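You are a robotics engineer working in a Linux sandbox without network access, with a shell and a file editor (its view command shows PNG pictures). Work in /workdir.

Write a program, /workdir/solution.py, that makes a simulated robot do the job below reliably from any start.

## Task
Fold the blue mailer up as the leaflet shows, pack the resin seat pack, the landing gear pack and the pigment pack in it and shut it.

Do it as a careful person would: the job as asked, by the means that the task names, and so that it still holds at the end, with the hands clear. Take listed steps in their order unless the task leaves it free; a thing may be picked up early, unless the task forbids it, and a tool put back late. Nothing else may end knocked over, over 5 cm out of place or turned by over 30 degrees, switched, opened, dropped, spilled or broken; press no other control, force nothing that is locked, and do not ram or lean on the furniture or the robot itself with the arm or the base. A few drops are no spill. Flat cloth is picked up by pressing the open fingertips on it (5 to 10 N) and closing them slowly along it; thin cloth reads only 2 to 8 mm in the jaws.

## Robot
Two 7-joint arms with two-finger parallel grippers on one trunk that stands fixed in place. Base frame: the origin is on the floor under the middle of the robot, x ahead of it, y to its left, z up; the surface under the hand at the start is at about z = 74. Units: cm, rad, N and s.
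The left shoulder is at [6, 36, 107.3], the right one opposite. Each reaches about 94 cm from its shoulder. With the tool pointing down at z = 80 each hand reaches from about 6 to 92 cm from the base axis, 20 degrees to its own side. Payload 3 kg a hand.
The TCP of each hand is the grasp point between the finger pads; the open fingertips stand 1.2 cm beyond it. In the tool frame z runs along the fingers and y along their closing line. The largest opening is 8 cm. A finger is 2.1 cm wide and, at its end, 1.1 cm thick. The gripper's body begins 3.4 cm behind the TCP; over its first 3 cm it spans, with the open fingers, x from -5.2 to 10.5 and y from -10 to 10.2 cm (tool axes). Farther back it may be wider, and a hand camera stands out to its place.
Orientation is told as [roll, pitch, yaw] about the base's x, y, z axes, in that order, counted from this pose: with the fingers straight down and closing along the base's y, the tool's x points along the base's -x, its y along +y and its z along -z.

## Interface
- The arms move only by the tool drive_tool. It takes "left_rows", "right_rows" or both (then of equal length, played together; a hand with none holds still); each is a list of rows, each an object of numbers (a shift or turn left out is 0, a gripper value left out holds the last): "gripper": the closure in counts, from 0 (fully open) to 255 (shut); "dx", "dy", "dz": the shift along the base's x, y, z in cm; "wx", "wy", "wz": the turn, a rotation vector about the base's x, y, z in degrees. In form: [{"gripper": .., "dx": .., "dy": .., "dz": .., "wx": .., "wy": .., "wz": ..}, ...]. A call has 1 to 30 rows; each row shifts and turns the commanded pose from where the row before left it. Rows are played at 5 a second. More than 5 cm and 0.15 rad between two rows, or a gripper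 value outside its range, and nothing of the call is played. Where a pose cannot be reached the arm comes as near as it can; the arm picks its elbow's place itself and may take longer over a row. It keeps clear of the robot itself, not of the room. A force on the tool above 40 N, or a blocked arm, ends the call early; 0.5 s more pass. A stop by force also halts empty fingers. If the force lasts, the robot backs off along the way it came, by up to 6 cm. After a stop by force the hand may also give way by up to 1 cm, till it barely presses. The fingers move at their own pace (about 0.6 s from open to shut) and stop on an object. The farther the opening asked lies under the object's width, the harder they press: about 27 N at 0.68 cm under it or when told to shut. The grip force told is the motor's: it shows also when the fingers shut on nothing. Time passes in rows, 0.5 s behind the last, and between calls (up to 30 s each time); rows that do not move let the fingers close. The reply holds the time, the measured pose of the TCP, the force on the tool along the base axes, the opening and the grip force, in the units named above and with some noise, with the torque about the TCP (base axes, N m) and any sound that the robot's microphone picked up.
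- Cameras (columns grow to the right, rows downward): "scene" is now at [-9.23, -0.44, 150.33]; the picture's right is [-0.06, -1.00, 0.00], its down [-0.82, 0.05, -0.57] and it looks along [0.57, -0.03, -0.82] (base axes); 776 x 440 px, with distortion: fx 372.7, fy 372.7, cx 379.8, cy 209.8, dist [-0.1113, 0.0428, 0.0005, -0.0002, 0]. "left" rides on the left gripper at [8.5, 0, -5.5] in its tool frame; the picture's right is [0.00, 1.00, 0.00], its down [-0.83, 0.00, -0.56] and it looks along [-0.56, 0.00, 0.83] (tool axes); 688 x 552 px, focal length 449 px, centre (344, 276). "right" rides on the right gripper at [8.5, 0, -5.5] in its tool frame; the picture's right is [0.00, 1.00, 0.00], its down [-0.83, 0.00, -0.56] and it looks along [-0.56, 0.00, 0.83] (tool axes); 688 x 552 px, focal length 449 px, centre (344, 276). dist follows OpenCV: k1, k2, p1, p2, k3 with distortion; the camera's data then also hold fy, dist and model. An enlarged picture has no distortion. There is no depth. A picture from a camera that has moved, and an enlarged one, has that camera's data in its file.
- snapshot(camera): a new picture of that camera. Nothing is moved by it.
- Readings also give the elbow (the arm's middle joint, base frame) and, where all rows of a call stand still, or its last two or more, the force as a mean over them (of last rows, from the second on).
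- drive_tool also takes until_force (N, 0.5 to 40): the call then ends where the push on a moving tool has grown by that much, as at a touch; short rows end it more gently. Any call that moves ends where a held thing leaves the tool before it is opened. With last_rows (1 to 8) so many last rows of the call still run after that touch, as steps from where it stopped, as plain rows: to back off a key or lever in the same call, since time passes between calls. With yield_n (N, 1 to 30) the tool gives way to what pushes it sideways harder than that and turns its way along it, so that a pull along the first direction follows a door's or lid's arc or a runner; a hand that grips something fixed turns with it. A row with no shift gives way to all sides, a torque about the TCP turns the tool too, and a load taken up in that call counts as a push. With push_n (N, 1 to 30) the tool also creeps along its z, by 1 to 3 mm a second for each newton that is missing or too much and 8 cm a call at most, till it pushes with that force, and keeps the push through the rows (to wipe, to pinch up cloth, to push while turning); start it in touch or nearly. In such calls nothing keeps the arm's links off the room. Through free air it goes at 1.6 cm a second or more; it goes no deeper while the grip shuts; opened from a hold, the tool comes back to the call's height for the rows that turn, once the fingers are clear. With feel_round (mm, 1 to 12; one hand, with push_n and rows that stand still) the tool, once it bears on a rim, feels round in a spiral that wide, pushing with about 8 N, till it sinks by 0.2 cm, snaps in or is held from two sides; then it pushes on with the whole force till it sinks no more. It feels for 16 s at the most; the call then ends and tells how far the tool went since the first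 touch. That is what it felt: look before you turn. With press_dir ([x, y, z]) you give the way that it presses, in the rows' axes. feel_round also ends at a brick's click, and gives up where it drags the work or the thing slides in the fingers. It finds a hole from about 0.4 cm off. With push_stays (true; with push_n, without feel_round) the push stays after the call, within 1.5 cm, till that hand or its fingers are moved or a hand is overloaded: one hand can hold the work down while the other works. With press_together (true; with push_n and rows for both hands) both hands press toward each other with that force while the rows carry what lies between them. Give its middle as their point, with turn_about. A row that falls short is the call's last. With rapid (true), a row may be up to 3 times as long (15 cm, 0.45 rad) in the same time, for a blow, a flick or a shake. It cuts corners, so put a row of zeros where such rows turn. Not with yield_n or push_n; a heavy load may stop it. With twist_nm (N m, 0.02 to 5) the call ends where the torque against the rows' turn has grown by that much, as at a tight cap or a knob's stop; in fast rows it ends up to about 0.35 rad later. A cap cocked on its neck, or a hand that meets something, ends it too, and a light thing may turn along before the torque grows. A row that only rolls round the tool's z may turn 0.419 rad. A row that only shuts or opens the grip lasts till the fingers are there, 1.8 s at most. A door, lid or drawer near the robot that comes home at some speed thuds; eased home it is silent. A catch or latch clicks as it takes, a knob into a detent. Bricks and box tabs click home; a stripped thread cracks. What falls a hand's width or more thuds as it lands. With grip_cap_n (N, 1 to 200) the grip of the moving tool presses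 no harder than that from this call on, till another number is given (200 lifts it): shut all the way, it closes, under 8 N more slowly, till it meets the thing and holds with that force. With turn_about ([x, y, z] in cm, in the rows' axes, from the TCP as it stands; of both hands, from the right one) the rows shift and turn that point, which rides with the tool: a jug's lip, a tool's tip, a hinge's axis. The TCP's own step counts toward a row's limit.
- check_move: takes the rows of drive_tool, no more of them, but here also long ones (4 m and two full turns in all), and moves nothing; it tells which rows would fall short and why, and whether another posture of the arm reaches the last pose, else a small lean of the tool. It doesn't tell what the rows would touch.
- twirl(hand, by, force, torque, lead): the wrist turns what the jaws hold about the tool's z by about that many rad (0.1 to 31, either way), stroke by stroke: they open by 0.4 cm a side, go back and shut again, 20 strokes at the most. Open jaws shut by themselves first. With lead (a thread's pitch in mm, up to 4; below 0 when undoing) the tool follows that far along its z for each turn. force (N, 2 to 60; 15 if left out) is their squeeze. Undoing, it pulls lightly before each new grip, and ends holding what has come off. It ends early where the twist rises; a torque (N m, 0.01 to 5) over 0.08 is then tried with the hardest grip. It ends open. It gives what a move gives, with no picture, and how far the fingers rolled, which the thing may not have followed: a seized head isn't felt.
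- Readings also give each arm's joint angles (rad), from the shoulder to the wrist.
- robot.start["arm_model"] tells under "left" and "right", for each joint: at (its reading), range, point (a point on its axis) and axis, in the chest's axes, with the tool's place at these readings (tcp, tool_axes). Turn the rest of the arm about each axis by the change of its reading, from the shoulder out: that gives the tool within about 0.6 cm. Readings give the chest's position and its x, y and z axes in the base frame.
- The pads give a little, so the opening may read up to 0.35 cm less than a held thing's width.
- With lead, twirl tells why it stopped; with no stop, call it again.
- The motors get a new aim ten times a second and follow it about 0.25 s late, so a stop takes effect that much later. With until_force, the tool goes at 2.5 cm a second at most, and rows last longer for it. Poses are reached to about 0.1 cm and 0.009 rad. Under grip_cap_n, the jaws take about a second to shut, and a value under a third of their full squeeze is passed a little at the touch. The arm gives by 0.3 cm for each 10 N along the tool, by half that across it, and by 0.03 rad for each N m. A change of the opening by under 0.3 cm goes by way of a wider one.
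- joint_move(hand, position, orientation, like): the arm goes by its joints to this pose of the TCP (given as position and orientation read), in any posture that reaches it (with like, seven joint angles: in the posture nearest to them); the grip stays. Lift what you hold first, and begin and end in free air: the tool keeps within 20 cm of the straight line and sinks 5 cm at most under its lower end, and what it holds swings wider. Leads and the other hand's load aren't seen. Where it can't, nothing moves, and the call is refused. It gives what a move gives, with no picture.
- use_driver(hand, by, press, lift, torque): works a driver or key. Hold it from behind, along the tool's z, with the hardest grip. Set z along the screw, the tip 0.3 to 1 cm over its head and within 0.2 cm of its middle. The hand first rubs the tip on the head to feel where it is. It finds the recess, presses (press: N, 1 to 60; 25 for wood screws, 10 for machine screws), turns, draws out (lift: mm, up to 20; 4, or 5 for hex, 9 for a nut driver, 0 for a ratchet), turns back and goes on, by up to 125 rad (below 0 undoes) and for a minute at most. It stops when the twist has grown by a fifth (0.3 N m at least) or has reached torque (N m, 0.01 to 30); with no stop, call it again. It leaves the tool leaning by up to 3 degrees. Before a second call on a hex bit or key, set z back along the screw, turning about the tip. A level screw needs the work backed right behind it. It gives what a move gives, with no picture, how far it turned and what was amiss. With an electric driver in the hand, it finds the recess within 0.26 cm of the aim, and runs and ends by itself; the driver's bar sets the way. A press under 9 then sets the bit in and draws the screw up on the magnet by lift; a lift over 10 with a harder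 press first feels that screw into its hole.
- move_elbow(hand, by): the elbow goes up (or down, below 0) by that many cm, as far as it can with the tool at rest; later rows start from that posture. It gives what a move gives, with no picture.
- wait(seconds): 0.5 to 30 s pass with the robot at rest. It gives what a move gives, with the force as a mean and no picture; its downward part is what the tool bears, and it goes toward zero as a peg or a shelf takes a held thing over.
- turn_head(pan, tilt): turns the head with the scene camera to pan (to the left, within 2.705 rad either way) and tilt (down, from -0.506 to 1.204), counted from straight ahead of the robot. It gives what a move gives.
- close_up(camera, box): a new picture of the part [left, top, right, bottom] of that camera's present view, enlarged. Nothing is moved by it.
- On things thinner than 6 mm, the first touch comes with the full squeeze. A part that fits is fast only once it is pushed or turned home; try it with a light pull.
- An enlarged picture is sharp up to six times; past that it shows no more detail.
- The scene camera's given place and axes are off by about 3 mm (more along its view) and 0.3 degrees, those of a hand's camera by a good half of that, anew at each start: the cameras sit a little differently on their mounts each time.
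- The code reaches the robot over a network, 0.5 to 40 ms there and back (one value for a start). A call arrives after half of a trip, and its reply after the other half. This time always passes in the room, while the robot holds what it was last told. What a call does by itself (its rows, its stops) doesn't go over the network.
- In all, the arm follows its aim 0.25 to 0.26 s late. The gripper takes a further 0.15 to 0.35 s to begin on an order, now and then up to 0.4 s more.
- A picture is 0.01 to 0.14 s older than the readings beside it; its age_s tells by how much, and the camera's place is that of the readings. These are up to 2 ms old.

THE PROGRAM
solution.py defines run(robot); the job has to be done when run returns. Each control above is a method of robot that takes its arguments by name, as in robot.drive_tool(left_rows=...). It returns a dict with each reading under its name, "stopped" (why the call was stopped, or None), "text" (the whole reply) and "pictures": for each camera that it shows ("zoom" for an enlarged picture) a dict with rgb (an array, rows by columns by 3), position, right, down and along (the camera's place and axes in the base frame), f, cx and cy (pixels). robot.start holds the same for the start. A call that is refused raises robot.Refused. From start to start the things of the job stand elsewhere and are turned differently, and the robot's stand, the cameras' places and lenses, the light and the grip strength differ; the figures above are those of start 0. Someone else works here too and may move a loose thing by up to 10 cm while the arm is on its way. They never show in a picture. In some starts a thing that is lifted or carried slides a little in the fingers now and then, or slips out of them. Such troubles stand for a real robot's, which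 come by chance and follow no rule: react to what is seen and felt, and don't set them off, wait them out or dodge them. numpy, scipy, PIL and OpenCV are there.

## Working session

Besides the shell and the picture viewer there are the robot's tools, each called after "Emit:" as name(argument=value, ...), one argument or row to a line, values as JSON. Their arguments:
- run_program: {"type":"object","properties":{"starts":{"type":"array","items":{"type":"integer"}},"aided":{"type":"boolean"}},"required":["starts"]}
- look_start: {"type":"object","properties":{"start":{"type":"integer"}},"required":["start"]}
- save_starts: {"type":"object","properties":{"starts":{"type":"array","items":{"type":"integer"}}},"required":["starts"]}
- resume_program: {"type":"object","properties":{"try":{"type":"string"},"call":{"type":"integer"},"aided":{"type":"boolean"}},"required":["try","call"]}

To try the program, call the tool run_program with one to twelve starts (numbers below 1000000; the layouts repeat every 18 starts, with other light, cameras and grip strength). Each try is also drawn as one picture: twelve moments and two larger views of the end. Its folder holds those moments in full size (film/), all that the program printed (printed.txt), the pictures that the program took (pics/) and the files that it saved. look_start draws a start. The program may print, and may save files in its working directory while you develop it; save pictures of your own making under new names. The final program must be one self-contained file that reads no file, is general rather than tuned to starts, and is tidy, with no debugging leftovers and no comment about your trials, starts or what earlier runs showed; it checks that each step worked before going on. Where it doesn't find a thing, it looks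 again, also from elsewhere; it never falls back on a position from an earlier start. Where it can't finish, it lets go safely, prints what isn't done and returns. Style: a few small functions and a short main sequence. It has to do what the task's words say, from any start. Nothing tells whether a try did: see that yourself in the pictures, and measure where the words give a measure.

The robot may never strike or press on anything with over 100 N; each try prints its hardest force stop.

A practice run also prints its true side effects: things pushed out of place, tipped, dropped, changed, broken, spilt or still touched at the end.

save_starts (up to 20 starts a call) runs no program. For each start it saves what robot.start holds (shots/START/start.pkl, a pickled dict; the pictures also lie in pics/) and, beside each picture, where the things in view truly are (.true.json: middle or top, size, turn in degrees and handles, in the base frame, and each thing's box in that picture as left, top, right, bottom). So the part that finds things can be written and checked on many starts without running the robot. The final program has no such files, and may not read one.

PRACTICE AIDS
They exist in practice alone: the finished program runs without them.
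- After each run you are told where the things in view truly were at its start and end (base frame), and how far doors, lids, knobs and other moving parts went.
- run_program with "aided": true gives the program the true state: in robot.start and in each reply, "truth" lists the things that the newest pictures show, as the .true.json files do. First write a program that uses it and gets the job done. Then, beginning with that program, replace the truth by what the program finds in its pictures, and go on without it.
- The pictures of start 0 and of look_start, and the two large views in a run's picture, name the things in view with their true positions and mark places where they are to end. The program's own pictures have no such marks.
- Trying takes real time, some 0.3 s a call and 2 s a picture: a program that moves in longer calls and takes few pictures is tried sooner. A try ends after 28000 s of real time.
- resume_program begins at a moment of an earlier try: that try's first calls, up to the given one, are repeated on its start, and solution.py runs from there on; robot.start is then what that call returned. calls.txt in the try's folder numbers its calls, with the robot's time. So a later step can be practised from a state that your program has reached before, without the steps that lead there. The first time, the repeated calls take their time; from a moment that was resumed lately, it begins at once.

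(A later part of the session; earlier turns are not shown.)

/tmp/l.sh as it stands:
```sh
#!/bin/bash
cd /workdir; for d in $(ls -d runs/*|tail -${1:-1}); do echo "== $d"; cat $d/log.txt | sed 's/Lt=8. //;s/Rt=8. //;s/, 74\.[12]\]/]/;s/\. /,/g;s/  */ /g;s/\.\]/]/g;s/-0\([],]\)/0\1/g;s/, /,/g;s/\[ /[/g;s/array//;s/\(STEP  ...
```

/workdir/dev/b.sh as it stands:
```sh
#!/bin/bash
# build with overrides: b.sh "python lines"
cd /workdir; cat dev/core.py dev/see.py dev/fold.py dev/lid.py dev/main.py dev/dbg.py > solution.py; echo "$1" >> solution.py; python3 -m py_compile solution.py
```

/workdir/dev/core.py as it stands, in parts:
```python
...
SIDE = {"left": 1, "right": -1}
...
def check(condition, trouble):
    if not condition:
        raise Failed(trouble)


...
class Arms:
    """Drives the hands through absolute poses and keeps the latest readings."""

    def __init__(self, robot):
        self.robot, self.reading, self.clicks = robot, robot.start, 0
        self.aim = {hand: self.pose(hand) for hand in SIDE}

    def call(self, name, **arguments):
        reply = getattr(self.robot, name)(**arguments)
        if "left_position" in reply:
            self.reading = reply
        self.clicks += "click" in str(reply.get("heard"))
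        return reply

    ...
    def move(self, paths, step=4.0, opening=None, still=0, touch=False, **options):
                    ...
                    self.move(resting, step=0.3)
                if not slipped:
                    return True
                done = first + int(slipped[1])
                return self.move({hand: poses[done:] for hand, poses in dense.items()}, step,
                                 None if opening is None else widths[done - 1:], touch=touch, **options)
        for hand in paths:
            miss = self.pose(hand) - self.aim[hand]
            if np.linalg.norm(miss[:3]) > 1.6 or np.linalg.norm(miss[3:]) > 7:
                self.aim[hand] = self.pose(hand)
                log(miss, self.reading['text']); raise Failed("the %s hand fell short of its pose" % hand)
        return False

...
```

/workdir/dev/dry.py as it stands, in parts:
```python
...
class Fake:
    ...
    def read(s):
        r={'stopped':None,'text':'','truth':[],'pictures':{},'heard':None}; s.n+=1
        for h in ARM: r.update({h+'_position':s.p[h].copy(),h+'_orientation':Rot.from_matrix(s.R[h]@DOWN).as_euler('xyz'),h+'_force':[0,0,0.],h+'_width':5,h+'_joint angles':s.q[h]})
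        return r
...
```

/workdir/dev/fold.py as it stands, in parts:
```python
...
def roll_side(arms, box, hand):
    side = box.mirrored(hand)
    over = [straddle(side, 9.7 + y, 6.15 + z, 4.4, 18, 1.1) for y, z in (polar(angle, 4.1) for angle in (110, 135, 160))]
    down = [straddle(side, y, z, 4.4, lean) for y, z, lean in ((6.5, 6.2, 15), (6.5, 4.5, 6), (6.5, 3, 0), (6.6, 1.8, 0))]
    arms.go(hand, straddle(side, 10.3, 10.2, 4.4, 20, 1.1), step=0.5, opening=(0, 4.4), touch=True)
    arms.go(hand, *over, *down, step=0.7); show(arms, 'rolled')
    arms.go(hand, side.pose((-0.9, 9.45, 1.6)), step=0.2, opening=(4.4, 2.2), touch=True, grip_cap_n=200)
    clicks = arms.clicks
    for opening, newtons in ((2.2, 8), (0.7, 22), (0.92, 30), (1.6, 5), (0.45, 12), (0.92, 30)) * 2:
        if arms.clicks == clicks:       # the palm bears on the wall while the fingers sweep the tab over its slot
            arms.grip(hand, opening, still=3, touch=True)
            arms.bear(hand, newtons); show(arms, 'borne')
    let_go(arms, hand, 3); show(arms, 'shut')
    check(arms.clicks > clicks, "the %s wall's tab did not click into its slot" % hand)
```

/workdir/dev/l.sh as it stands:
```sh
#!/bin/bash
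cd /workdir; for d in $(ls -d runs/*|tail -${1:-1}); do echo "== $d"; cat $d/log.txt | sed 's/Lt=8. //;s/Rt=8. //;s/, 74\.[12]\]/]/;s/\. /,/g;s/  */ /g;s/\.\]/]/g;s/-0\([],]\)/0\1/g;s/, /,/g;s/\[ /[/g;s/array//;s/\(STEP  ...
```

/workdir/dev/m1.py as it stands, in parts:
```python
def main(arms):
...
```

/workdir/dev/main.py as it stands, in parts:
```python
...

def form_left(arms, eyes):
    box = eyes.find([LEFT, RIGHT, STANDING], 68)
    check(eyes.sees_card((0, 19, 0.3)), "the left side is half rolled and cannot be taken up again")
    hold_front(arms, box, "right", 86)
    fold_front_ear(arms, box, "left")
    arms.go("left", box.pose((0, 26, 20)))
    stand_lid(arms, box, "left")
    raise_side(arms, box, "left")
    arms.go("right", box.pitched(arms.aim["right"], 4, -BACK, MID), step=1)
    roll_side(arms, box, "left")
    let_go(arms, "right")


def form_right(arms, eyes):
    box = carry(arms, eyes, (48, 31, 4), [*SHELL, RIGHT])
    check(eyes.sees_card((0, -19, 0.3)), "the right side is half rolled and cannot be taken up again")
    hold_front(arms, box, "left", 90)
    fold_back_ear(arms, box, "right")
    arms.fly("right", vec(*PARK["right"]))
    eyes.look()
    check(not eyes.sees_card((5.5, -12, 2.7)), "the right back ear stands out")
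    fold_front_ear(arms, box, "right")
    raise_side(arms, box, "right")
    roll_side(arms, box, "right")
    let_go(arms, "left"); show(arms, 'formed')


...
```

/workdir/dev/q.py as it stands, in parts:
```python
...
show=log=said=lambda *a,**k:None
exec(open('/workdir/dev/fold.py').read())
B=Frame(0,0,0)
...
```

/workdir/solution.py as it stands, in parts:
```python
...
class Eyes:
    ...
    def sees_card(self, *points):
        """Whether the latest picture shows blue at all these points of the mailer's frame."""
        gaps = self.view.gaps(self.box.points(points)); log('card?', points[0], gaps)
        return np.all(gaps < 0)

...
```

```bash
cd /workdir; python3 - <<'E'
import re
p='dev/core.py'; s=open(p).read()
s=s.replace("if np.linalg.norm(miss[:3]) > 1.6 or np.linalg.norm(miss[3:]) > 7:","if np.linalg.norm(miss[:3]) > (3 if touch else 1.6) or np.linalg.norm(miss[3:]) > 7:")
s=s.replace("self.robot, self.reading, self.clicks = robot, robot.start, 0","self.robot, self.reading, self.clicked = robot, robot.start, set()")
s=s.replace("""        self.clicks += "click" in str(reply.get("heard"))
""","""        if "click" in str(reply.get("heard")):
            self.clicked |= {hand for hand in SIDE if hand + "_rows" in arguments}
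""")
s=s.replace('''"""Drives the hands through absolute poses and keeps the latest readings."""''','''"""Drives the hands through absolute poses; keeps the latest readings, and under which hands a tab has clicked."""''')
open(p,'w').write(s)
p='dev/fold.py'; s=open(p).read()
s=s.replace("    clicks = arms.clicks\n","")
s=s.replace("if arms.clicks == clicks:  ","if hand not in arms.clicked:")
s=s.replace("check(arms.clicks > clicks,","check(hand in arms.clicked,")
open(p,'w').write(s)
E
grep -n "clicked" dev/*.py | grep -v "^dev/[mex][0-9]"; grep -h HEARD runs/09[4-9]*/log.txt runs/10*/log.txt | cut -d' ' -f2- | sort | uniq -c
```

```text
dev/core.py:115:    """Drives the hands through absolute poses; keeps the latest readings, and under which hands a tab has clicked."""
dev/core.py:118:        self.robot, self.reading, self.clicked = robot, robot.start, set()
dev/core.py:126:            self.clicked |= {hand for hand in SIDE if hand + "_rows" in arguments}
dev/fold.py:176:        if hand not in arms.clicked:     # the palm bears on the wall while the fingers sweep the tab over its slot
dev/fold.py:180:    check(hand in arms.clicked, "the %s wall's tab did not click into its slot" % hand)
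     35 HEARD click
```

```bash
cd /workdir; python3 - <<'E'
p='dev/core.py'; s=open(p).read()
s=s.replace("self.robot, self.reading, self.clicked = robot, robot.start, set()","self.robot, self.reading, self.clicks = robot, robot.start, 0")
s=s.replace("""        if "click" in str(reply.get("heard")):
            self.clicked |= {hand for hand in SIDE if hand + "_rows" in arguments}
""","""        self.clicks += "click" in str(reply.get("heard"))
""")
s=s.replace('''"""Drives the hands through absolute poses; keeps the latest readings, and under which hands a tab has clicked."""''','''"""Drives the hands through absolute poses, keeps the latest readings and counts the clicks that are heard."""''')
open(p,'w').write(s)
p='dev/fold.py'; s=open(p).read()
s=s.replace("    for opening, newtons in ((2.2, 8)","    clicks = arms.clicks\n    for opening, newtons in ((2.2, 8)")
s=s.replace("if hand not in arms.clicked:","if arms.clicks == clicks:  ")
s=s.replace("check(hand in arms.clicked,","check(arms.clicks > clicks,")
open(p,'w').write(s)
p='dev/main.py'; s=open(p).read()
s=s.replace("""def form_left(arms, eyes):
    box =""","""def form_left(arms, eyes):
    if arms.clicks:
        return
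    box =""")
s=s.replace("""    check(eyes.sees_card((0, -19, 0.3)), "the right side is half rolled and cannot be taken up again")
""","""    if not eyes.sees_card((0, -19, 0.3)):
        check(arms.clicks > 1, "the right side is half rolled and cannot be taken up again")
        return
""")
open(p,'w').write(s)
E
dev/b.sh "HALT[0]=False"; sed -n '/^def roll_side/,/^$/p' solution.py
```

```text
def roll_side(arms, box, hand):
    side = box.mirrored(hand)
    over = [straddle(side, 9.7 + y, 6.15 + z, 4.4, 18, 1.1) for y, z in (polar(angle, 4.1) for angle in (110, 135, 160))]
    down = [straddle(side, y, z, 4.4, lean) for y, z, lean in ((6.5, 6.2, 15), (6.5, 4.5, 6), (6.5, 3, 0), (6.6, 1.8, 0))]
    arms.go(hand, straddle(side, 10.3, 10.2, 4.4, 20, 1.1), step=0.5, opening=(0, 4.4), touch=True)
    arms.go(hand, *over, *down, step=0.7); show(arms, 'rolled')
    arms.go(hand, side.pose((-0.9, 9.45, 1.6)), step=0.2, opening=(4.4, 2.2), touch=True, grip_cap_n=200)
    clicks = arms.clicks
    for opening, newtons in ((2.2, 8), (0.7, 22), (0.92, 30), (1.6, 5), (0.45, 12), (0.92, 30)) * 2:
        if arms.clicks == clicks:       # the palm bears on the wall while the fingers sweep the tab over its slot
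            arms.grip(hand, opening, still=3, touch=True)
            arms.bear(hand, newtons); show(arms, 'borne')
    let_go(arms, hand, 3); show(arms, 'shut')
    check(arms.clicks > clicks, "the %s wall's tab did not click into its slot" % hand)
```

Emit:
run_program(
  starts=[18,19,25,29,31,32,33,35],
  aided=true,
)

```text
start 18: the program ran to its end; ended at 869 s after 504 calls; force stops 0; side effects: none; picture: runs/104_start18/film.png
truly, at the start (base frame, cm): blue mailer middle [44.9, 16.3, 74.1], turned -112.0 degrees; resin seat pack middle [46.3, -14.7, 75.2], turned -36.0 degrees; blue mailer inside top [45.2, 16.2, 74.3], turned -112.0 degrees; landing gear pack middle [42.4, -20.7, 75.2], turned -33.0 degrees; pigment pack middle [38.5, -26.7, 75.2], turned -30.0 degrees; spares tray middle [42.4, -20.7, 74.4], turned -33.0 degrees; blue mailer back wall middle [52.3, 13.3, 74.1], turned to -0.0 degrees (shut 90.0, open 0.0); blue mailer left back ear middle [56.6, 24.2, 74.1], turned to 0.0 degrees (shut 90.0, open 0.0); blue mailer lid middle [59.7, 10.3, 74.1], turned to -0.0 degrees (shut 90.0, open 0.0); blue mailer left lid wing middle [63.7, 20.4, 74.1], turned to 0.0 degrees (shut 90.0, open 0.0); blue mailer left outer wall middle [49.6, 28.1, 74.1], turned to -0.0 degrees (shut 90.0, open 0.0); blue mailer right back ear middle [47.8, 2.5, 74.1], turned to 0.0 degrees (shut 90.0, open 0.0); blue mailer left wall top middle [50.8, 31.1, 74.1], turned to -0.0 degrees (shut 90.0, open 0.0); blue mailer front wall middle [37.4, 19.3, 74.1], turned to 0.0 degrees (shut 90.0, open 0.0); blue mailer right lid wing middle [55.6, 0.3, 74.1], turned to 0.0 degrees (shut 90.0, open 0.0); blue mailer tuck flap middle [66.6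, 7.5, 74.1], turned to -0.0 degrees (shut 90.0, open 0.0)
truly, at the end (base frame, cm): blue mailer middle [47.7, 30.1, 74.1], turned -97.0 degrees; blue mailer left wall top middle [48.9, 39.5, 80.0], turned to 85.1 degrees (shut 90.0, open 0.0); blue mailer left outer wall middle [49.0, 39.9, 77.1], turned to 89.5 degrees (shut 90.0, open 0.0); blue mailer left inner wall middle [48.9, 39.2, 77.2], turned to 94.1 degrees (shut 90.0, open 0.0); spares tray middle [42.7, -20.1, 74.4], turned -33.0 degrees; blue mailer lid middle [47.7, 30.1, 79.7], turned to 91.4 degrees (shut 90.0, open 0.0); blue mailer front wall middle [42.5, 30.8, 77.0], turned to 89.1 degrees (shut 90.0, open 0.0); blue mailer tuck flap middle [42.8, 30.7, 76.9], turned to 88.2 degrees (shut 90.0, open 0.0); blue mailer back wall middle [52.7, 29.4, 77.1], turned to 91.3 degrees (shut 90.0, open 0.0); blue mailer right wall top middle [46.5, 20.6, 80.0], turned to 86.9 degrees (shut 90.0, open 0.0); blue mailer right lid wing middle [46.7, 21.6, 77.6], turned to 94.5 degrees (shut 90.0, open 0.0); blue mailer right inner wall middle [46.5, 21.0, 77.2], turned to 92.4 degrees (shut 90.0, open 0.0); blue mailer right outer wall middle [46.4, 20.3, 77.1], turned to 89.5 degrees (shut 90.0, open 0.0)
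truly, parts that move: blue mailer back wall turns from 90 (shut) to 0 (open) degrees: -0 at the start, -0.8 to 146.2 on the way, 91.3 at the end; blue mailer left back ear turns from 90 (shut) to 0 (open) degrees: 0 at the start, -23.6 to 172 on the way, 89.5 at the end; blue mailer lid turns from 90 (shut) to 0 (open) degrees: -0 at the start, -10.6 to 91.4 on the way, 91.4 at the end; blue mailer left lid wing turns from 90 (shut) to 0 (open) degrees: 0 at the start, -4.3 to 172 on the way, 95.1 at the end; blue mailer left outer wall turns from 90 (shut) to 0 (open) degrees: -0 at the start, -0.1 to 90.4 on the way, 89.5 at the end; blue mailer right back ear turns from 90 (shut) to 0 (open) degrees: 0 at the start, -23.6 to 160.8 on the way, 89.5 at the end; blue mailer left wall top turns from 90 (shut) to 0 (open) degrees: -0 at the start, -0 to 91.1 on the way, 85.1 at the end; blue mailer front wall turns from 90 (shut) to 0 (open) degrees: 0 at the start, -6.4 to 144.8 on the way, 89.1 at the end
The mailer is folded, packed and shut.

start 19: the program ran to its end; ended at 857 s after 502 calls; force stops 0; side effects: none; picture: runs/104_start19/film.png
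truly, at the start (base frame, cm): blue mailer middle [59.6, 5.2, 74.1], turned -106.0 degrees; resin seat pack middle [65.7, -21.7, 75.2], turned -1.0 degrees; blue mailer inside top [60.0, 5.1, 74.3], turned -106.0 degrees; landing gear pack middle [66.0, -28.9, 75.2], turned 2.0 degrees; pigment pack middle [66.3, -36.1, 75.2], turned 5.0 degrees; blue mailer left outer wall middle [63.2, 17.4, 74.1], turned to -0.0 degrees (shut 90.0, open 0.0); blue mailer left wall top middle [64.1, 20.5, 74.1], turned to -0.0 degrees (shut 90.0, open 0.0); blue mailer left inner wall middle [65.0, 23.6, 74.1], turned to -0.0 degrees (shut 90.0, open 0.0); spares tray middle [66.0, -28.9, 74.4], turned 2.0 degrees; blue mailer left back ear middle [70.5, 14.3, 74.1], turned to 0.0 degrees (shut 90.0, open 0.0); blue mailer left front ear middle [55.3, 18.7, 74.1], turned to -0.0 degrees (shut 90.0, open 0.0); blue mailer right inner wall middle [54.3, -13.2, 74.1], turned to -0.0 degrees (shut 90.0, open 0.0); blue mailer left lid wing middle [78.0, 11.1, 74.1], turned to 0.0 degrees (shut 90.0, open 0.0); blue mailer back wall middle [67.4, 2.9, 74.1], turned to -0.0 degrees (shut 90.0, open 0.0); blue mailer front wall middle [51.9, 7.4, 74.1], turned to 0.0 degrees (shut 90.0, open 0.0); blue mailer right wall top middle [55.2, -10.2, 74.1], turned to -0.0 degrees (shut 90.0, open 0.0)
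truly, at the end (base frame, cm): blue mailer middle [52.4, 30.1, 74.1], turned -97.0 degrees; blue mailer left wall top middle [53.5, 39.5, 80.0], turned to 83.5 degrees (shut 90.0, open 0.0); blue mailer left outer wall middle [53.6, 39.9, 77.1], turned to 89.6 degrees (shut 90.0, open 0.0); blue mailer left inner wall middle [53.5, 39.1, 77.2], turned to 95.7 degrees (shut 90.0, open 0.0); blue mailer lid middle [52.4, 30.1, 79.7], turned to 91.4 degrees (shut 90.0, open 0.0); blue mailer front wall middle [47.2, 30.7, 77.0], turned to 89.0 degrees (shut 90.0, open 0.0); blue mailer tuck flap middle [47.5, 30.7, 76.9], turned to 88.2 degrees (shut 90.0, open 0.0); blue mailer back wall middle [57.4, 29.5, 77.1], turned to 91.3 degrees (shut 90.0, open 0.0); spares tray middle [66.0, -28.9, 74.4], turned 2.0 degrees; blue mailer right wall top middle [51.2, 20.6, 80.0], turned to 85.1 degrees (shut 90.0, open 0.0); blue mailer right lid wing middle [51.5, 21.5, 77.6], turned to 93.0 degrees (shut 90.0, open 0.0); blue mailer right inner wall middle [51.3, 21.0, 77.2], turned to 94.2 degrees (shut 90.0, open 0.0); blue mailer right outer wall middle [51.2, 20.3, 77.1], turned to 89.5 degrees (shut 90.0, open 0.0)
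truly, parts that move: blue mailer left outer wall turns from 90 (shut) to 0 (open) degrees: -0 at the start, -0 to 90.4 on the way, 89.6 at the end; blue mailer left wall top turns from 90 (shut) to 0 (open) degrees: -0 at the start, -0 to 90.2 on the way, 83.5 at the end; blue mailer left inner wall turns from 90 (shut) to 0 (open) degrees: -0 at the start, -0 to 106.6 on the way, 95.7 at the end; blue mailer left back ear turns from 90 (shut) to 0 (open) degrees: 0 at the start, -27.8 to 172 on the way, 90 at the end; blue mailer left front ear turns from 90 (shut) to 0 (open) degrees: -0 at the start, -13.9 to 172 on the way, 89.5 at the end; blue mailer right inner wall turns from 90 (shut) to 0 (open) degrees: -0 at the start, -0 to 109.8 on the way, 94.2 at the end; blue mailer left lid wing turns from 90 (shut) to 0 (open) degrees: 0 at the start, -3.7 to 172 on the way, 93.1 at the end; blue mailer back wall turns from 90 (shut) to 0 (open) degrees: -0 at the start, -0.2 to 147.9 on the way, 91.3 at the end
The mailer is folded, packed and shut.

start 25: the program ran to its end; ended at 877 s after 497 calls; force stops 0; side effects: none; picture: runs/104_start25/film.png
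truly, at the start (base frame, cm): blue mailer middle [54.1, 9.5, 74.1], turned -32.0 degrees; resin seat pack middle [49.3, -18.5, 75.2], turned 43.0 degrees; blue mailer inside top [54.4, 9.9, 74.3], turned -32.0 degrees; landing gear pack middle [54.4, -23.5, 75.2], turned 46.0 degrees; pigment pack middle [59.6, -28.6, 75.2], turned 49.0 degrees; spares tray middle [54.4, -23.5, 74.4], turned 46.0 degrees; blue mailer back wall middle [58.4, 16.4, 74.1], turned to -0.0 degrees (shut 90.0, open 0.0); blue mailer lid middle [62.6, 23.0, 74.1], turned to -0.0 degrees (shut 90.0, open 0.0); blue mailer right back ear middle [68.3, 10.0, 74.1], turned to 0.0 degrees (shut 90.0, open 0.0); blue mailer front wall middle [49.9, 2.7, 74.1], turned to 0.0 degrees (shut 90.0, open 0.0); blue mailer left back ear middle [48.4, 22.4, 74.1], turned to 0.0 degrees (shut 90.0, open 0.0); blue mailer right outer wall middle [65.0, 2.8, 74.1], turned to -0.0 degrees (shut 90.0, open 0.0); blue mailer left outer wall middle [43.3, 16.3, 74.1], turned to -0.0 degrees (shut 90.0, open 0.0); blue mailer right lid wing middle [71.8, 17.3, 74.1], turned to 0.0 degrees (shut 90.0, open 0.0); blue mailer left lid wing middle [53.5, 28.8, 74.1], turned to 0.0 degrees (shut 90.0, open 0.0); blue mailer right wall top middle [67.7, 1.0, 74.1], turned to -0.0 degrees (shut 90.0, open 0.0)
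truly, at the end (base frame, cm): blue mailer middle [47.6, 29.7, 74.1], turned -97.0 degrees; blue mailer left wall top middle [48.7, 39.1, 80.0], turned to 83.5 degrees (shut 90.0, open 0.0); blue mailer left outer wall middle [48.8, 39.5, 77.1], turned to 89.6 degrees (shut 90.0, open 0.0); blue mailer left inner wall middle [48.7, 38.8, 77.2], turned to 95.8 degrees (shut 90.0, open 0.0); spares tray middle [54.4, -23.5, 74.4], turned 46.0 degrees; blue mailer lid middle [47.6, 29.7, 79.7], turned to 91.3 degrees (shut 90.0, open 0.0); blue mailer front wall middle [42.4, 30.3, 77.0], turned to 89.0 degrees (shut 90.0, open 0.0); blue mailer tuck flap middle [42.7, 30.3, 76.9], turned to 88.2 degrees (shut 90.0, open 0.0); blue mailer back wall middle [52.6, 29.0, 77.1], turned to 91.3 degrees (shut 90.0, open 0.0); blue mailer right wall top middle [46.4, 20.2, 80.0], turned to 86.7 degrees (shut 90.0, open 0.0); blue mailer right lid wing middle [46.6, 21.2, 77.6], turned to 93.0 degrees (shut 90.0, open 0.0); blue mailer right inner wall middle [46.4, 20.6, 77.2], turned to 92.5 degrees (shut 90.0, open 0.0); blue mailer right outer wall middle [46.3, 19.9, 77.1], turned to 89.5 degrees (shut 90.0, open 0.0)
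truly, parts that move: blue mailer back wall turns from 90 (shut) to 0 (open) degrees: -0 at the start, -0.6 to 150.6 on the way, 91.3 at the end; blue mailer lid turns from 90 (shut) to 0 (open) degrees: -0 at the start, -13.4 to 91.4 on the way, 91.3 at the end; blue mailer right back ear turns from 90 (shut) to 0 (open) degrees: 0 at the start, -38.2 to 163.6 on the way, 89.5 at the end; blue mailer front wall turns from 90 (shut) to 0 (open) degrees: 0 at the start, -6.7 to 146.1 on the way, 89 at the end; blue mailer left back ear turns from 90 (shut) to 0 (open) degrees: 0 at the start, -38.2 to 172 on the way, 89.5 at the end; blue mailer right outer wall turns from 90 (shut) to 0 (open) degrees: -0 at the start, -1.9 to 90.5 on the way, 89.5 at the end; blue mailer left outer wall turns from 90 (shut) to 0 (open) degrees: -0 at the start, -0 to 90.5 on the way, 89.6 at the end; blue mailer right lid wing turns from 90 (shut) to 0 (open) degrees: 0 at the start, -12.6 to 172 on the way, 93 at the end
The mailer is folded, packed and shut.

start 29: the program ran to its end; ended at 888 s after 509 calls; force stops 1, the hardest at 40 N; side effects: none; picture: runs/104_start29/film.png
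truly, at the start (base frame, cm): blue mailer middle [62.0, 10.9, 74.1], turned -70.0 degrees; resin seat pack middle [56.9, -34.4, 75.2], turned 116.0 degrees; blue mailer inside top [62.4, 11.1, 74.3], turned -70.0 degrees; landing gear pack middle [63.2, -30.9, 75.2], turned 119.0 degrees; pigment pack middle [69.5, -27.4, 75.2], turned 122.0 degrees; blue mailer left outer wall middle [57.6, 22.9, 74.1], turned to -0.0 degrees (shut 90.0, open 0.0); blue mailer left front ear middle [50.5, 19.2, 74.1], turned to -0.0 degrees (shut 90.0, open 0.0); blue mailer front wall middle [54.5, 8.2, 74.1], turned to 0.0 degrees (shut 90.0, open 0.0); blue mailer left wall top middle [56.5, 25.9, 74.1], turned to -0.0 degrees (shut 90.0, open 0.0); blue mailer left back ear middle [65.4, 24.7, 74.1], turned to 0.0 degrees (shut 90.0, open 0.0); blue mailer back wall middle [69.6, 13.7, 74.1], turned to -0.0 degrees (shut 90.0, open 0.0); blue mailer left inner wall middle [55.4, 28.9, 74.1], turned to -0.0 degrees (shut 90.0, open 0.0); blue mailer left lid wing middle [73.3, 26.6, 74.1], turned to 0.0 degrees (shut 90.0, open 0.0); blue mailer lid middle [77.0, 16.5, 74.1], turned to -0.0 degrees (shut 90.0, open 0.0); blue mailer right front ear middle [58.6, -2.8, 74.1], turned to -0.0 degrees (shut 90.0, open 0.0); blue mailer right outer wall middle [66.4, -1.0, 74.1], turned to -0.0 degrees (shut 90.0, open 0.0)
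truly, at the end (base frame, cm): blue mailer middle [52.5, 30.2, 74.1], turned -96.0 degrees; blue mailer left wall top middle [53.5, 39.7, 80.0], turned to 83.5 degrees (shut 90.0, open 0.0); blue mailer left outer wall middle [53.5, 40.0, 77.1], turned to 89.6 degrees (shut 90.0, open 0.0); blue mailer left inner wall middle [53.5, 39.3, 77.2], turned to 95.8 degrees (shut 90.0, open 0.0); blue mailer lid middle [52.5, 30.2, 79.7], turned to 91.5 degrees (shut 90.0, open 0.0); blue mailer front wall middle [47.3, 30.8, 77.0], turned to 89.0 degrees (shut 90.0, open 0.0); blue mailer tuck flap middle [47.6, 30.7, 76.9], turned to 88.1 degrees (shut 90.0, open 0.0); spares tray middle [63.2, -30.9, 74.4], turned 119.0 degrees; blue mailer back wall middle [57.5, 29.7, 77.1], turned to 91.2 degrees (shut 90.0, open 0.0); blue mailer right wall top middle [51.5, 20.7, 80.0], turned to 88.5 degrees (shut 90.0, open 0.0); blue mailer right lid wing middle [51.7, 21.7, 77.6], turned to 94.6 degrees (shut 90.0, open 0.0); blue mailer right inner wall middle [51.5, 21.1, 77.2], turned to 90.8 degrees (shut 90.0, open 0.0); blue mailer right outer wall middle [51.4, 20.4, 77.1], turned to 89.5 degrees (shut 90.0, open 0.0)
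truly, parts that move: blue mailer left outer wall turns from 90 (shut) to 0 (open) degrees: -0 at the start, -0 to 90.4 on the way, 89.6 at the end; blue mailer left front ear turns from 90 (shut) to 0 (open) degrees: -0 at the start, -20.5 to 172 on the way, 89.4 at the end; blue mailer front wall turns from 90 (shut) to 0 (open) degrees: 0 at the start, -9.2 to 143.7 on the way, 89 at the end; blue mailer left wall top turns from 90 (shut) to 0 (open) degrees: -0 at the start, -0 to 88.7 on the way, 83.5 at the end; blue mailer left back ear turns from 90 (shut) to 0 (open) degrees: 0 at the start, -24.2 to 172 on the way, 89.9 at the end; blue mailer back wall turns from 90 (shut) to 0 (open) degrees: -0 at the start, -0.2 to 146.4 on the way, 91.2 at the end; blue mailer left inner wall turns from 90 (shut) to 0 (open) degrees: -0 at the start, -0 to 109.8 on the way, 95.8 at the end; blue mailer left lid wing turns from 90 (shut) to 0 (open) degrees: 0 at the start, -3.8 to 172 on the way, 94.4 at the end
The mailer is folded, packed and shut.

start 31: the program ran to its end; ended at 847 s after 498 calls; force stops 0; side effects: none; picture: runs/104_start31/film.png
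truly, at the start (base frame, cm): blue mailer middle [53.3, 16.5, 74.1], turned -83.0 degrees; resin seat pack middle [51.8, -32.4, 75.2], turned 169.0 degrees; blue mailer inside top [53.7, 16.6, 74.3], turned -83.0 degrees; landing gear pack middle [52.7, -25.3, 75.2], turned 172.0 degrees; pigment pack middle [53.7, -18.1, 75.2], turned 175.0 degrees; blue mailer back wall middle [61.3, 17.5, 74.1], turned to -0.0 degrees (shut 90.0, open 0.0); blue mailer lid middle [69.1, 18.6, 74.1], turned to -0.0 degrees (shut 90.0, open 0.0); blue mailer right back ear middle [62.7, 5.9, 74.1], turned to 0.0 degrees (shut 90.0, open 0.0); spares tray middle [52.7, -25.3, 74.4], turned 172.0 degrees; blue mailer right outer wall middle [55.0, 3.9, 74.1], turned to -0.0 degrees (shut 90.0, open 0.0); blue mailer left back ear middle [59.6, 29.2, 74.1], turned to 0.0 degrees (shut 90.0, open 0.0); blue mailer front wall middle [45.4, 15.5, 74.1], turned to 0.0 degrees (shut 90.0, open 0.0); blue mailer right lid wing middle [70.6, 7.9, 74.1], turned to 0.0 degrees (shut 90.0, open 0.0); blue mailer left outer wall middle [51.7, 29.1, 74.1], turned to -0.0 degrees (shut 90.0, open 0.0); blue mailer left lid wing middle [67.8, 29.3, 74.1], turned to 0.0 degrees (shut 90.0, open 0.0); blue mailer right wall top middle [55.4, 0.6, 74.1], turned to -0.0 degrees (shut 90.0, open 0.0)
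truly, at the end (base frame, cm): blue mailer middle [48.0, 29.9, 74.1], turned -98.0 degrees; blue mailer left wall top middle [49.4, 39.4, 80.0], turned to 78.6 degrees (shut 90.0, open 0.0); blue mailer left outer wall middle [49.4, 39.7, 77.1], turned to 89.6 degrees (shut 90.0, open 0.0); blue mailer left inner wall middle [49.3, 39.0, 77.3], turned to 100.5 degrees (shut 90.0, open 0.0); spares tray middle [52.7, -25.3, 74.4], turned 172.0 degrees; blue mailer lid middle [48.0, 29.9, 79.7], turned to 91.3 degrees (shut 90.0, open 0.0); blue mailer front wall middle [42.9, 30.7, 77.0], turned to 89.1 degrees (shut 90.0, open 0.0); blue mailer tuck flap middle [43.2, 30.6, 76.9], turned to 88.2 degrees (shut 90.0, open 0.0); blue mailer back wall middle [53.1, 29.2, 77.1], turned to 91.3 degrees (shut 90.0, open 0.0); blue mailer right wall top middle [46.7, 20.5, 80.0], turned to 83.2 degrees (shut 90.0, open 0.0); blue mailer right lid wing middle [46.9, 21.4, 77.6], turned to 93.4 degrees (shut 90.0, open 0.0); blue mailer right inner wall middle [46.7, 20.9, 77.2], turned to 96.1 degrees (shut 90.0, open 0.0); blue mailer right outer wall middle [46.6, 20.2, 77.1], turned to 89.6 degrees (shut 90.0, open 0.0)
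truly, parts that move: blue mailer back wall turns from 90 (shut) to 0 (open) degrees: -0 at the start, -0.1 to 149.3 on the way, 91.3 at the end; blue mailer lid turns from 90 (shut) to 0 (open) degrees: -0 at the start, -10.6 to 91.4 on the way, 91.3 at the end; blue mailer right back ear turns from 90 (shut) to 0 (open) degrees: 0 at the start, -32.9 to 163.3 on the way, 89.6 at the end; blue mailer right outer wall turns from 90 (shut) to 0 (open) degrees: -0 at the start, -1 to 90.4 on the way, 89.6 at the end; blue mailer left back ear turns from 90 (shut) to 0 (open) degrees: 0 at the start, -32.9 to 172 on the way, 89.5 at the end; blue mailer front wall turns from 90 (shut) to 0 (open) degrees: 0 at the start, -8.4 to 143.3 on the way, 89.1 at the end; blue mailer right lid wing turns from 90 (shut) to 0 (open) degrees: 0 at the start, -12.7 to 172 on the way, 93.4 at the end; blue mailer left outer wall turns from 90 (shut) to 0 (open) degrees: -0 at the start, -0.1 to 90.4 on the way, 89.6 at the end
The mailer is folded, packed and shut.

start 32: the program ran to its end; ended at 896 s after 520 calls; force stops 0; side effects: none; picture: runs/104_start32/film.png
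truly, at the start (base frame, cm): blue mailer middle [55.0, 15.7, 74.1], turned -54.0 degrees; resin seat pack middle [53.3, -33.9, 75.2], turned 155.0 degrees; blue mailer inside top [55.3, 16.0, 74.3], turned -54.0 degrees; landing gear pack middle [56.0, -27.2, 75.2], turned 158.0 degrees; pigment pack middle [58.7, -20.6, 75.2], turned 161.0 degrees; spares tray middle [56.0, -27.2, 74.4], turned 158.0 degrees; blue mailer back wall middle [61.5, 20.4, 74.1], turned to -0.0 degrees (shut 90.0, open 0.0); blue mailer left back ear middle [54.5, 29.9, 74.1], turned to 0.0 degrees (shut 90.0, open 0.0); blue mailer lid middle [67.9, 25.0, 74.1], turned to -0.0 degrees (shut 90.0, open 0.0); blue mailer left lid wing middle [61.6, 33.8, 74.1], turned to 0.0 degrees (shut 90.0, open 0.0); mailer leaflet middle [82.3, -10.9, 87.3], turned -96.0 degrees; blue mailer left outer wall middle [47.5, 26.1, 74.1], turned to -0.0 degrees (shut 90.0, open 0.0); blue mailer tuck flap middle [74.0, 29.4, 74.1], turned to -0.0 degrees (shut 90.0, open 0.0); blue mailer left wall top middle [45.6, 28.7, 74.1], turned to -0.0 degrees (shut 90.0, open 0.0); blue mailer right back ear middle [68.2, 10.8, 74.1], turned to 0.0 degrees (shut 90.0, open 0.0); blue mailer right lid wing middle [74.2, 16.3, 74.1], turned to 0.0 degrees (shut 90.0, open 0.0)
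truly, at the end (base frame, cm): blue mailer middle [47.2, 29.6, 74.1], turned -97.0 degrees; blue mailer left wall top middle [48.4, 39.0, 80.0], turned to 81.3 degrees (shut 90.0, open 0.0); blue mailer left outer wall middle [48.4, 39.3, 77.1], turned to 89.6 degrees (shut 90.0, open 0.0); blue mailer left inner wall middle [48.4, 38.6, 77.2], turned to 97.9 degrees (shut 90.0, open 0.0); spares tray middle [56.0, -27.2, 74.4], turned 158.0 degrees; blue mailer lid middle [47.2, 29.6, 79.7], turned to 91.3 degrees (shut 90.0, open 0.0); blue mailer front wall middle [42.0, 30.2, 77.0], turned to 89.0 degrees (shut 90.0, open 0.0); blue mailer tuck flap middle [42.3, 30.2, 76.9], turned to 88.2 degrees (shut 90.0, open 0.0); blue mailer back wall middle [52.2, 28.9, 77.1], turned to 91.3 degrees (shut 90.0, open 0.0); blue mailer right wall top middle [46.0, 20.1, 80.0], turned to 81.2 degrees (shut 90.0, open 0.0); blue mailer right lid wing middle [46.2, 21.1, 77.6], turned to 93.3 degrees (shut 90.0, open 0.0); blue mailer right inner wall middle [46.0, 20.5, 77.2], turned to 98.0 degrees (shut 90.0, open 0.0); blue mailer right outer wall middle [45.9, 19.8, 77.1], turned to 89.6 degrees (shut 90.0, open 0.0)
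truly, parts that move: blue mailer back wall turns from 90 (shut) to 0 (open) degrees: -0 at the start, -0.6 to 149.5 on the way, 91.3 at the end; blue mailer left back ear turns from 90 (shut) to 0 (open) degrees: 0 at the start, -33.5 to 172 on the way, 90 at the end; blue mailer lid turns from 90 (shut) to 0 (open) degrees: -0 at the start, -9.1 to 91.4 on the way, 91.3 at the end; blue mailer left lid wing turns from 90 (shut) to 0 (open) degrees: 0 at the start, -3.4 to 172 on the way, 93.7 at the end; blue mailer left outer wall turns from 90 (shut) to 0 (open) degrees: -0 at the start, -0.1 to 90.4 on the way, 89.6 at the end; blue mailer tuck flap turns from 90 (shut) to 0 (open) degrees: -0 at the start, -0.8 to 116.9 on the way, 88.2 at the end; blue mailer left wall top turns from 90 (shut) to 0 (open) degrees: -0 at the start, -0.3 to 89.4 on the way, 81.3 at the end; blue mailer right back ear turns from 90 (shut) to 0 (open) degrees: 0 at the start, -33.5 to 161 on the way, 89.5 at the end
Trouble: the left hand found nothing to bear on
The mailer is folded, packed and shut.

start 33: the program ran to its end; ended at 595 s after 348 calls; force stops 0; side effects: none; picture: runs/104_start33/film.png
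truly, at the start (base frame, cm): blue mailer middle [62.5, 12.3, 74.1], turned -87.0 degrees; resin seat pack middle [56.3, -24.8, 75.2], turned 94.0 degrees; blue mailer inside top [62.9, 12.3, 74.3], turned -87.0 degrees; landing gear pack middle [63.5, -23.9, 75.2], turned 97.0 degrees; pigment pack middle [70.6, -23.0, 75.2], turned 100.0 degrees; blue mailer front wall middle [54.5, 11.8, 74.1], turned to 0.0 degrees (shut 90.0, open 0.0); blue mailer left front ear middle [54.0, 23.6, 74.1], turned to -0.0 degrees (shut 90.0, open 0.0); blue mailer right front ear middle [55.3, 0.1, 74.1], turned to -0.0 degrees (shut 90.0, open 0.0); blue mailer left outer wall middle [61.9, 25.0, 74.1], turned to -0.0 degrees (shut 90.0, open 0.0); spares tray middle [63.5, -23.9, 74.4], turned 97.0 degrees; blue mailer right outer wall middle [63.2, -0.5, 74.1], turned to -0.0 degrees (shut 90.0, open 0.0); blue mailer back wall middle [70.6, 12.7, 74.1], turned to -0.0 degrees (shut 90.0, open 0.0); blue mailer left wall top middle [61.7, 28.2, 74.1], turned to -0.0 degrees (shut 90.0, open 0.0); blue mailer right wall top middle [63.4, -3.7, 74.1], turned to -0.0 degrees (shut 90.0, open 0.0); blue mailer left back ear middle [69.8, 24.4, 74.1], turned to 0.0 degrees (shut 90.0, open 0.0); blue mailer left inner wall middle [61.6, 31.4, 74.1], turned to -0.0 degrees (shut 90.0, open 0.0)
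truly, at the end (base frame, cm): blue mailer middle [57.7, 31.2, 74.1], turned -86.0 degrees; resin seat pack middle [56.3, -24.8, 75.2], turned 94.0 degrees; blue mailer inside top [58.1, 31.3, 74.3], turned -86.0 degrees; landing gear pack middle [63.5, -23.9, 75.2], turned 97.0 degrees; pigment pack middle [70.6, -23.0, 75.2], turned 100.0 degrees; blue mailer left lid wing middle [63.4, 42.4, 84.9], turned to -0.9 degrees (shut 90.0, open 0.0); blue mailer left wall top middle [57.1, 40.7, 80.0], turned to 85.5 degrees (shut 90.0, open 0.0); blue mailer tuck flap middle [64.9, 31.7, 92.3], turned to 1.2 degrees (shut 90.0, open 0.0); blue mailer left outer wall middle [57.0, 41.1, 77.1], turned to 89.5 degrees (shut 90.0, open 0.0); blue mailer left inner wall middle [57.1, 40.4, 77.2], turned to 93.8 degrees (shut 90.0, open 0.0); blue mailer lid middle [64.1, 31.7, 84.9], turned to -1.0 degrees (shut 90.0, open 0.0); blue mailer front wall middle [52.5, 30.9, 77.0], turned to 89.7 degrees (shut 90.0, open 0.0); spares tray middle [63.5, -23.9, 74.4], turned 97.0 degrees; blue mailer back wall middle [63.1, 31.6, 77.1], turned to 83.9 degrees (shut 90.0, open 0.0); blue mailer right lid wing middle [64.8, 20.9, 84.9], turned to -1.0 degrees (shut 90.0, open 0.0); blue mailer right wall top middle [58.3, 21.7, 80.0], turned to 90.0 degrees (shut 90.0, open 0.0)
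truly, parts that move: blue mailer front wall turns from 90 (shut) to 0 (open) degrees: 0 at the start, -9.3 to 143.4 on the way, 89.7 at the end; blue mailer left front ear turns from 90 (shut) to 0 (open) degrees: -0 at the start, -19.6 to 172 on the way, 89.4 at the end; blue mailer right front ear turns from 90 (shut) to 0 (open) degrees: -0 at the start, -19.6 to 172 on the way, 89.4 at the end; blue mailer left outer wall turns from 90 (shut) to 0 (open) degrees: -0 at the start, -0 to 90.4 on the way, 89.5 at the end; blue mailer right outer wall turns from 90 (shut) to 0 (open) degrees: -0 at the start, -0.4 to 90.6 on the way, 89.5 at the end; blue mailer back wall turns from 90 (shut) to 0 (open) degrees: -0 at the start, -0.2 to 145.8 on the way, 83.9 at the end; blue mailer left wall top turns from 90 (shut) to 0 (open) degrees: -0 at the start, -0 to 89 on the way, 85.5 at the end; blue mailer right wall top turns from 90 (shut) to 0 (open) degrees: -0 at the start, -0.4 to 90.5 on the way, 90 at the end
Trouble: the right hand fell short of its pose
Trouble: the right hand fell short of its pose
Trouble: the right side is half rolled and cannot be taken up again
Trouble: the right side is half rolled and cannot be taken up again
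Not done: form the right side, pack the resin seat pack, pack the landing gear pack, pack the pigment pack, fold the flap, fold the left wing, fold the right wing, shut the lid

start 35: the program ran to its end; ended at 212 s after 121 calls; force stops 4, the hardest at 40 N; side effects: none; picture: runs/104_start35/film.png
truly, at the start (base frame, cm): blue mailer middle [59.2, 12.9, 74.1], turned -61.0 degrees; resin seat pack middle [59.9, -29.9, 75.2], turned 139.0 degrees; blue mailer inside top [59.6, 13.1, 74.3], turned -61.0 degrees; landing gear pack middle [64.3, -24.3, 75.2], turned 142.0 degrees; pigment pack middle [68.8, -18.6, 75.2], turned 145.0 degrees; blue mailer front wall middle [52.2, 9.0, 74.1], turned to 0.0 degrees (shut 90.0, open 0.0); blue mailer left front ear middle [46.7, 19.4, 74.1], turned to -0.0 degrees (shut 90.0, open 0.0); blue mailer left outer wall middle [53.1, 24.0, 74.1], turned to -0.0 degrees (shut 90.0, open 0.0); spares tray middle [64.3, -24.3, 74.4], turned 142.0 degrees; blue mailer left wall top middle [51.6, 26.9, 74.1], turned to -0.0 degrees (shut 90.0, open 0.0); blue mailer back wall middle [66.3, 16.7, 74.1], turned to -0.0 degrees (shut 90.0, open 0.0); blue mailer left back ear middle [60.5, 27.0, 74.1], turned to 0.0 degrees (shut 90.0, open 0.0); blue mailer left inner wall middle [50.1, 29.6, 74.1], turned to -0.0 degrees (shut 90.0, open 0.0); blue mailer right front ear middle [57.9, -1.2, 74.1], turned to -0.0 degrees (shut 90.0, open 0.0); blue mailer right outer wall middle [65.4, 1.7, 74.1], turned to -0.0 degrees (shut 90.0, open 0.0); blue mailer right back ear middle [71.8, 6.4, 74.1], turned to 0.0 degrees (shut 90.0, open 0.0)
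truly, at the end (base frame, cm): blue mailer middle [48.6, 22.3, 74.1], turned -72.0 degrees; resin seat pack middle [59.9, -29.9, 75.2], turned 139.0 degrees; blue mailer inside top [49.0, 22.4, 74.3], turned -72.0 degrees; landing gear pack middle [64.3, -24.3, 75.2], turned 142.0 degrees; pigment pack middle [68.8, -18.6, 75.2], turned 145.0 degrees; blue mailer left lid wing middle [58.0, 36.7, 81.3], turned to -1.3 degrees (shut 90.0, open 0.0); blue mailer left back ear middle [51.9, 35.7, 76.0], turned to 1.1 degrees (shut 90.0, open 0.0); blue mailer left inner wall middle [42.8, 40.5, 74.2], turned to -0.0 degrees (shut 90.0, open 0.0); blue mailer left wall top middle [43.7, 37.5, 74.2], turned to 0.0 degrees (shut 90.0, open 0.0); blue mailer tuck flap middle [66.5, 28.0, 86.3], turned to 1.3 degrees (shut 90.0, open 0.0); blue mailer left outer wall middle [44.7, 34.5, 74.2], turned to 0.1 degrees (shut 90.0, open 0.0); spares tray middle [64.3, -24.3, 74.4], turned 142.0 degrees; blue mailer lid middle [61.2, 26.3, 81.3], turned to -0.2 degrees (shut 90.0, open 0.0); blue mailer left front ear middle [38.3, 31.3, 76.1], turned to 0.2 degrees (shut 90.0, open 0.0); blue mailer back wall middle [55.6, 24.5, 76.1], turned to 41.7 degrees (shut 90.0, open 0.0); blue mailer front wall middle [41.8, 20.1, 76.2], turned to 45.5 degrees (shut 90.0, open 0.0)
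truly, parts that move: blue mailer front wall turns from 90 (shut) to 0 (open) degrees: 0 at the start, -9 to 65.9 on the way, 45.5 at the end; blue mailer left front ear turns from 90 (shut) to 0 (open) degrees: -0 at the start, -0 to 0.2 on the way, 0.2 at the end; blue mailer left outer wall turns from 90 (shut) to 0 (open) degrees: -0 at the start, -0.1 to 0.2 on the way, 0.1 at the end; blue mailer left wall top turns from 90 (shut) to 0 (open) degrees: -0 at the start, -0 to -0 on the way, 0 at the end; blue mailer back wall turns from 90 (shut) to 0 (open) degrees: -0 at the start, -0.2 to 88.7 on the way, 41.7 at the end; blue mailer left back ear turns from 90 (shut) to 0 (open) degrees: 0 at the start, 0 to 1.2 on the way, 1.1 at the end; blue mailer left inner wall turns from 90 (shut) to 0 (open) degrees: -0 at the start, -0.1 to -0 on the way, -0 at the end; blue mailer right front ear turns from 90 (shut) to 0 (open) degrees: -0 at the start, -0 to 1.4 on the way, 1.2 at the end
Trouble: a move was stopped: stopped in row 27 (left hand): the force on the tool passed its limit at 40 N (the readings are from after the stop); the commanded pose is now the measured one
Trouble: a move was stopped: stopped in row 4 (right hand): the force on the tool passed its limit at 40 N (the readings are from after the stop); the commanded pose is now the measured one
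Trouble: a move was stopped: stopped in row 4 (right hand): the force on the tool passed its limit at 40 N (the readings are from after the stop); the commanded pose is now the measured one
Trouble: a move was stopped: stopped in row 4 (right hand): the force on the tool passed its limit at 40 N (the readings are from after the stop); the commanded pose is now the measured one
Not done: fold the front wall, fold the back wall, form the left side, form the right side, pack the resin seat pack, pack the landing gear pack, pack the pigment pack, fold the flap, fold the left wing, fold the right wing, shut the lid
```

```bash
cd /workdir; /tmp/l.sh 8 > /tmp/all.txt; awk -v s="== runs/104_start33" '/^==/{p=($0==s);next} p' /tmp/all.txt | awk '/STEP form the right/{p=1} p' | cut -c1-250 | grep -v "^left_\|^chest\|^head" | head -60
```

```text
213 STEP form the right side 
218 find 0 [57.83 33.94 12.36] 0.96 ('err',([0.23,-0.26,0.36]))
224 carried | B=84 F=90 Li=91 | [57.4,31.2] -86.0 0 w 3.95 3.97 e68
227 find 0 [57.57 30.98 3.9 ] 0.96 ('err',([0.17,-0.22,-0.1 ]))
227 card? (0,-19,0.3) [-2.74]
237 be start | F=90 Li=91 Rbe=-9 | [57.7,31.3] -86.0 0 FL [0,-2,15] w 0.23 8.00 e68
239 be170 | B=83 F=90 Li=91 Rbe=160 lid=-10 | [57.9,31.4] -85.0 0 FL [0,-1,16] FR [-5,1,0] w 0.23 0.97 e68
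245 be out | F=90 Li=94 Rbe=95 Rfe=-7 | [57.8,31.3] -86.0 0 FL [-1,-1,16] w 0.23 8.04 e68
247 card? (5.5,-12,2.7) [1.45]
250 ear150 | B=83 F=90 Li=94 Rbe=95 Rfe=154 | [57.8,31.3] -86.0 0 FL [1,0,15] w 0.23 4.99 e68
254 ear pinched | B=83 F=90 Li=94 Rbe=95 Rfe=172 | [57.6,31.1,74.3] -87.0 2 FL [-8,1,17] FR [6,1,1] w 0.24 0.68 e68
259 lifted | B=83 F=90 Li=94 | [57.7,31.4,75.7] -86.0 8 FL [0,1,-2] w 0.23 0.01 L j2 0.24 e68
262 down | B=83 F=90 Li=94 Rfe=101 Ri=5 Ro=10 Rt=6 | [57.7,31.3] -86.0 0 FL [-1,0,17] w 0.23 0.01 e68
265 side87 | B=83 F=90 Li=94 Rbe=95 Rfe=101 Ri=6 Ro=82 Rt=7 | [57.7,31.3] -86.0 0 FL [0,0,16] w 0.23 0.01 e68
267 turned | B=83 F=90 Li=94 Rbe=95 Rfe=101 Ri=5 Ro=84 Rt=6 | [57.7,31.3] -86.0 0 FL [-1,0,16] w 0.23 0.01 e68
270 rolled | B=83 F=90 Li=94 Rbe=92 Rfe=95 Ri=62 | [57.7,31.3] -86.0 0 FL [-2,1,17] FR [-1,0,2] w 0.23 4.41 e68
278 borne | B=83 F=90 Li=94 Ri=83 Ro=89 | [57.7,31.1] -86.0 0 FL [0,-2,16] FR [-1,5,8] w 0.23 2.26 e68
284 borne | B=83 F=90 Li=94 Ri=101 | [57.8,31.2] -86.0 0 FL [0,-1,15] FR [-2,-5,20] w 0.23 0.92 e68
289 borne | B=83 F=90 Li=94 Rfe=91 Ri=91 | [57.8,31.2] -86.0 0 FL [2,-1,16] FR [-8,-10,27] w 0.23 1.01 e68
298 borne | B=84 F=90 Li=94 Ri=90 | [57.8,31.2] -86.0 0 FL [-1,-1,16] FR [3,-1,5] w 0.23 1.57 e68
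304 borne | B=84 F=90 Li=94 Ri=90 Rt=90 | [57.8,31.2] -86.0 0 FL [1,0,15] FR [-1,-4,12] w 0.23 0.92 e68
309 borne | B=84 F=90 Li=94 Rfe=91 Ri=90 Rt=90 | [57.8,31.3] -86.0 0 FL [2,2,15] FR [-8,-12,27] w 0.23 0.98 e68
316 borne | B=84 F=90 Li=94 Rfe=91 Ri=89 Rt=90 | [57.8,31.3] -86.0 0 FL [0,1,16] FR [2,0,10] w 0.23 2.17 e68
321 borne | B=84 F=90 Li=94 Ri=90 Rt=90 | [57.8,31.3] -86.0 0 FL [0,2,15] FR [-4,-8,21] w 0.23 0.93 e68
325 borne | B=84 F=90 Li=94 Ri=89 Rt=90 | [57.8,31.3] -86.0 0 FL [1,1,14] FR [-4,-6,28] w 0.23 1.00 e68
327 [0.19 0.23 1.68 -0.29 -0.02 -0.01] time: 569.1
right_position: [57.5,21.73,76.72]
right_orientation: [0.0,-0.005,0.068]
right_force: [-0.5,0.0,1.7]
right_mean force: [0.09,-0.42,0.61]
right_ft_torque: [0.01,0.08,0.03]
right_width: 1.55
right_gripper_force: 0.0
right_joint angles: [0.843,1.157,0.0,1.021,-0.003,0.962,0.777]
right_elbow: [27.41,-11.98,112.46]
right joints allow a turn about the tool's z of: [1.396,-4.712]
327 TROUBLE the right hand fell short of its pose
328 trouble | B=84 F=90 Li=94 Ri=89 Rt=90 | [57.8,31.3] -86.0 0 FL [0,1,16] FR [0,0,2] w 0.23 1.55 e68
335 [-0.16 -0.12 -1.99 0.4 0,0.23] time: 584.4
right_position: [45.84,-18.12,104.01]
right_orientation: [0.0,0.007,0.004]
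right_force: [1.2,-0.9,-0.3]
right_ft_torque: [0.0,0.01,0.0]
right_width: 3.04
right_gripper_force: 0.1
right_joint angles: [0.559,-0.295,-0.133,2.471,-0.044,0.97,0.452]
right_elbow: [5.42,-37.71,139.95]
right joints allow a turn about the tool's z of: [1.745,-4.887]
335 TROUBLE the right hand fell short of its pose
336 trouble | B=84 F=90 Li=94 Rt=90 | [57.7,31.2] -86.0 0 w 1.76 3.04 e56
341 find 0 [57.88 30.89 3.53] 0.64 ('err',([0.18,-0.31,-0.47]))
341 card? (0,-19,0.3) [9.28]
341 TROUBLE the right side is half rolled and cannot be taken up again
342 trouble | B=84 F=90 Li=94 Rt=90 | [57.7,31.2] -86.0 0 w 3.25 4.56 e56
345 find 0 [57.88 30.92 3.32] 0.64 ('err',([0.18,-0.28,-0.68]))
345 card? (0,-19,0.3) [9.26]
345 TROUBLE the right side is half rolled and cannot be taken up again
346 trouble | B=84 F=90 Li=94 Rt=90 | [57.7,31.2] -86.0 0 w 4.80 6.04 e56
```

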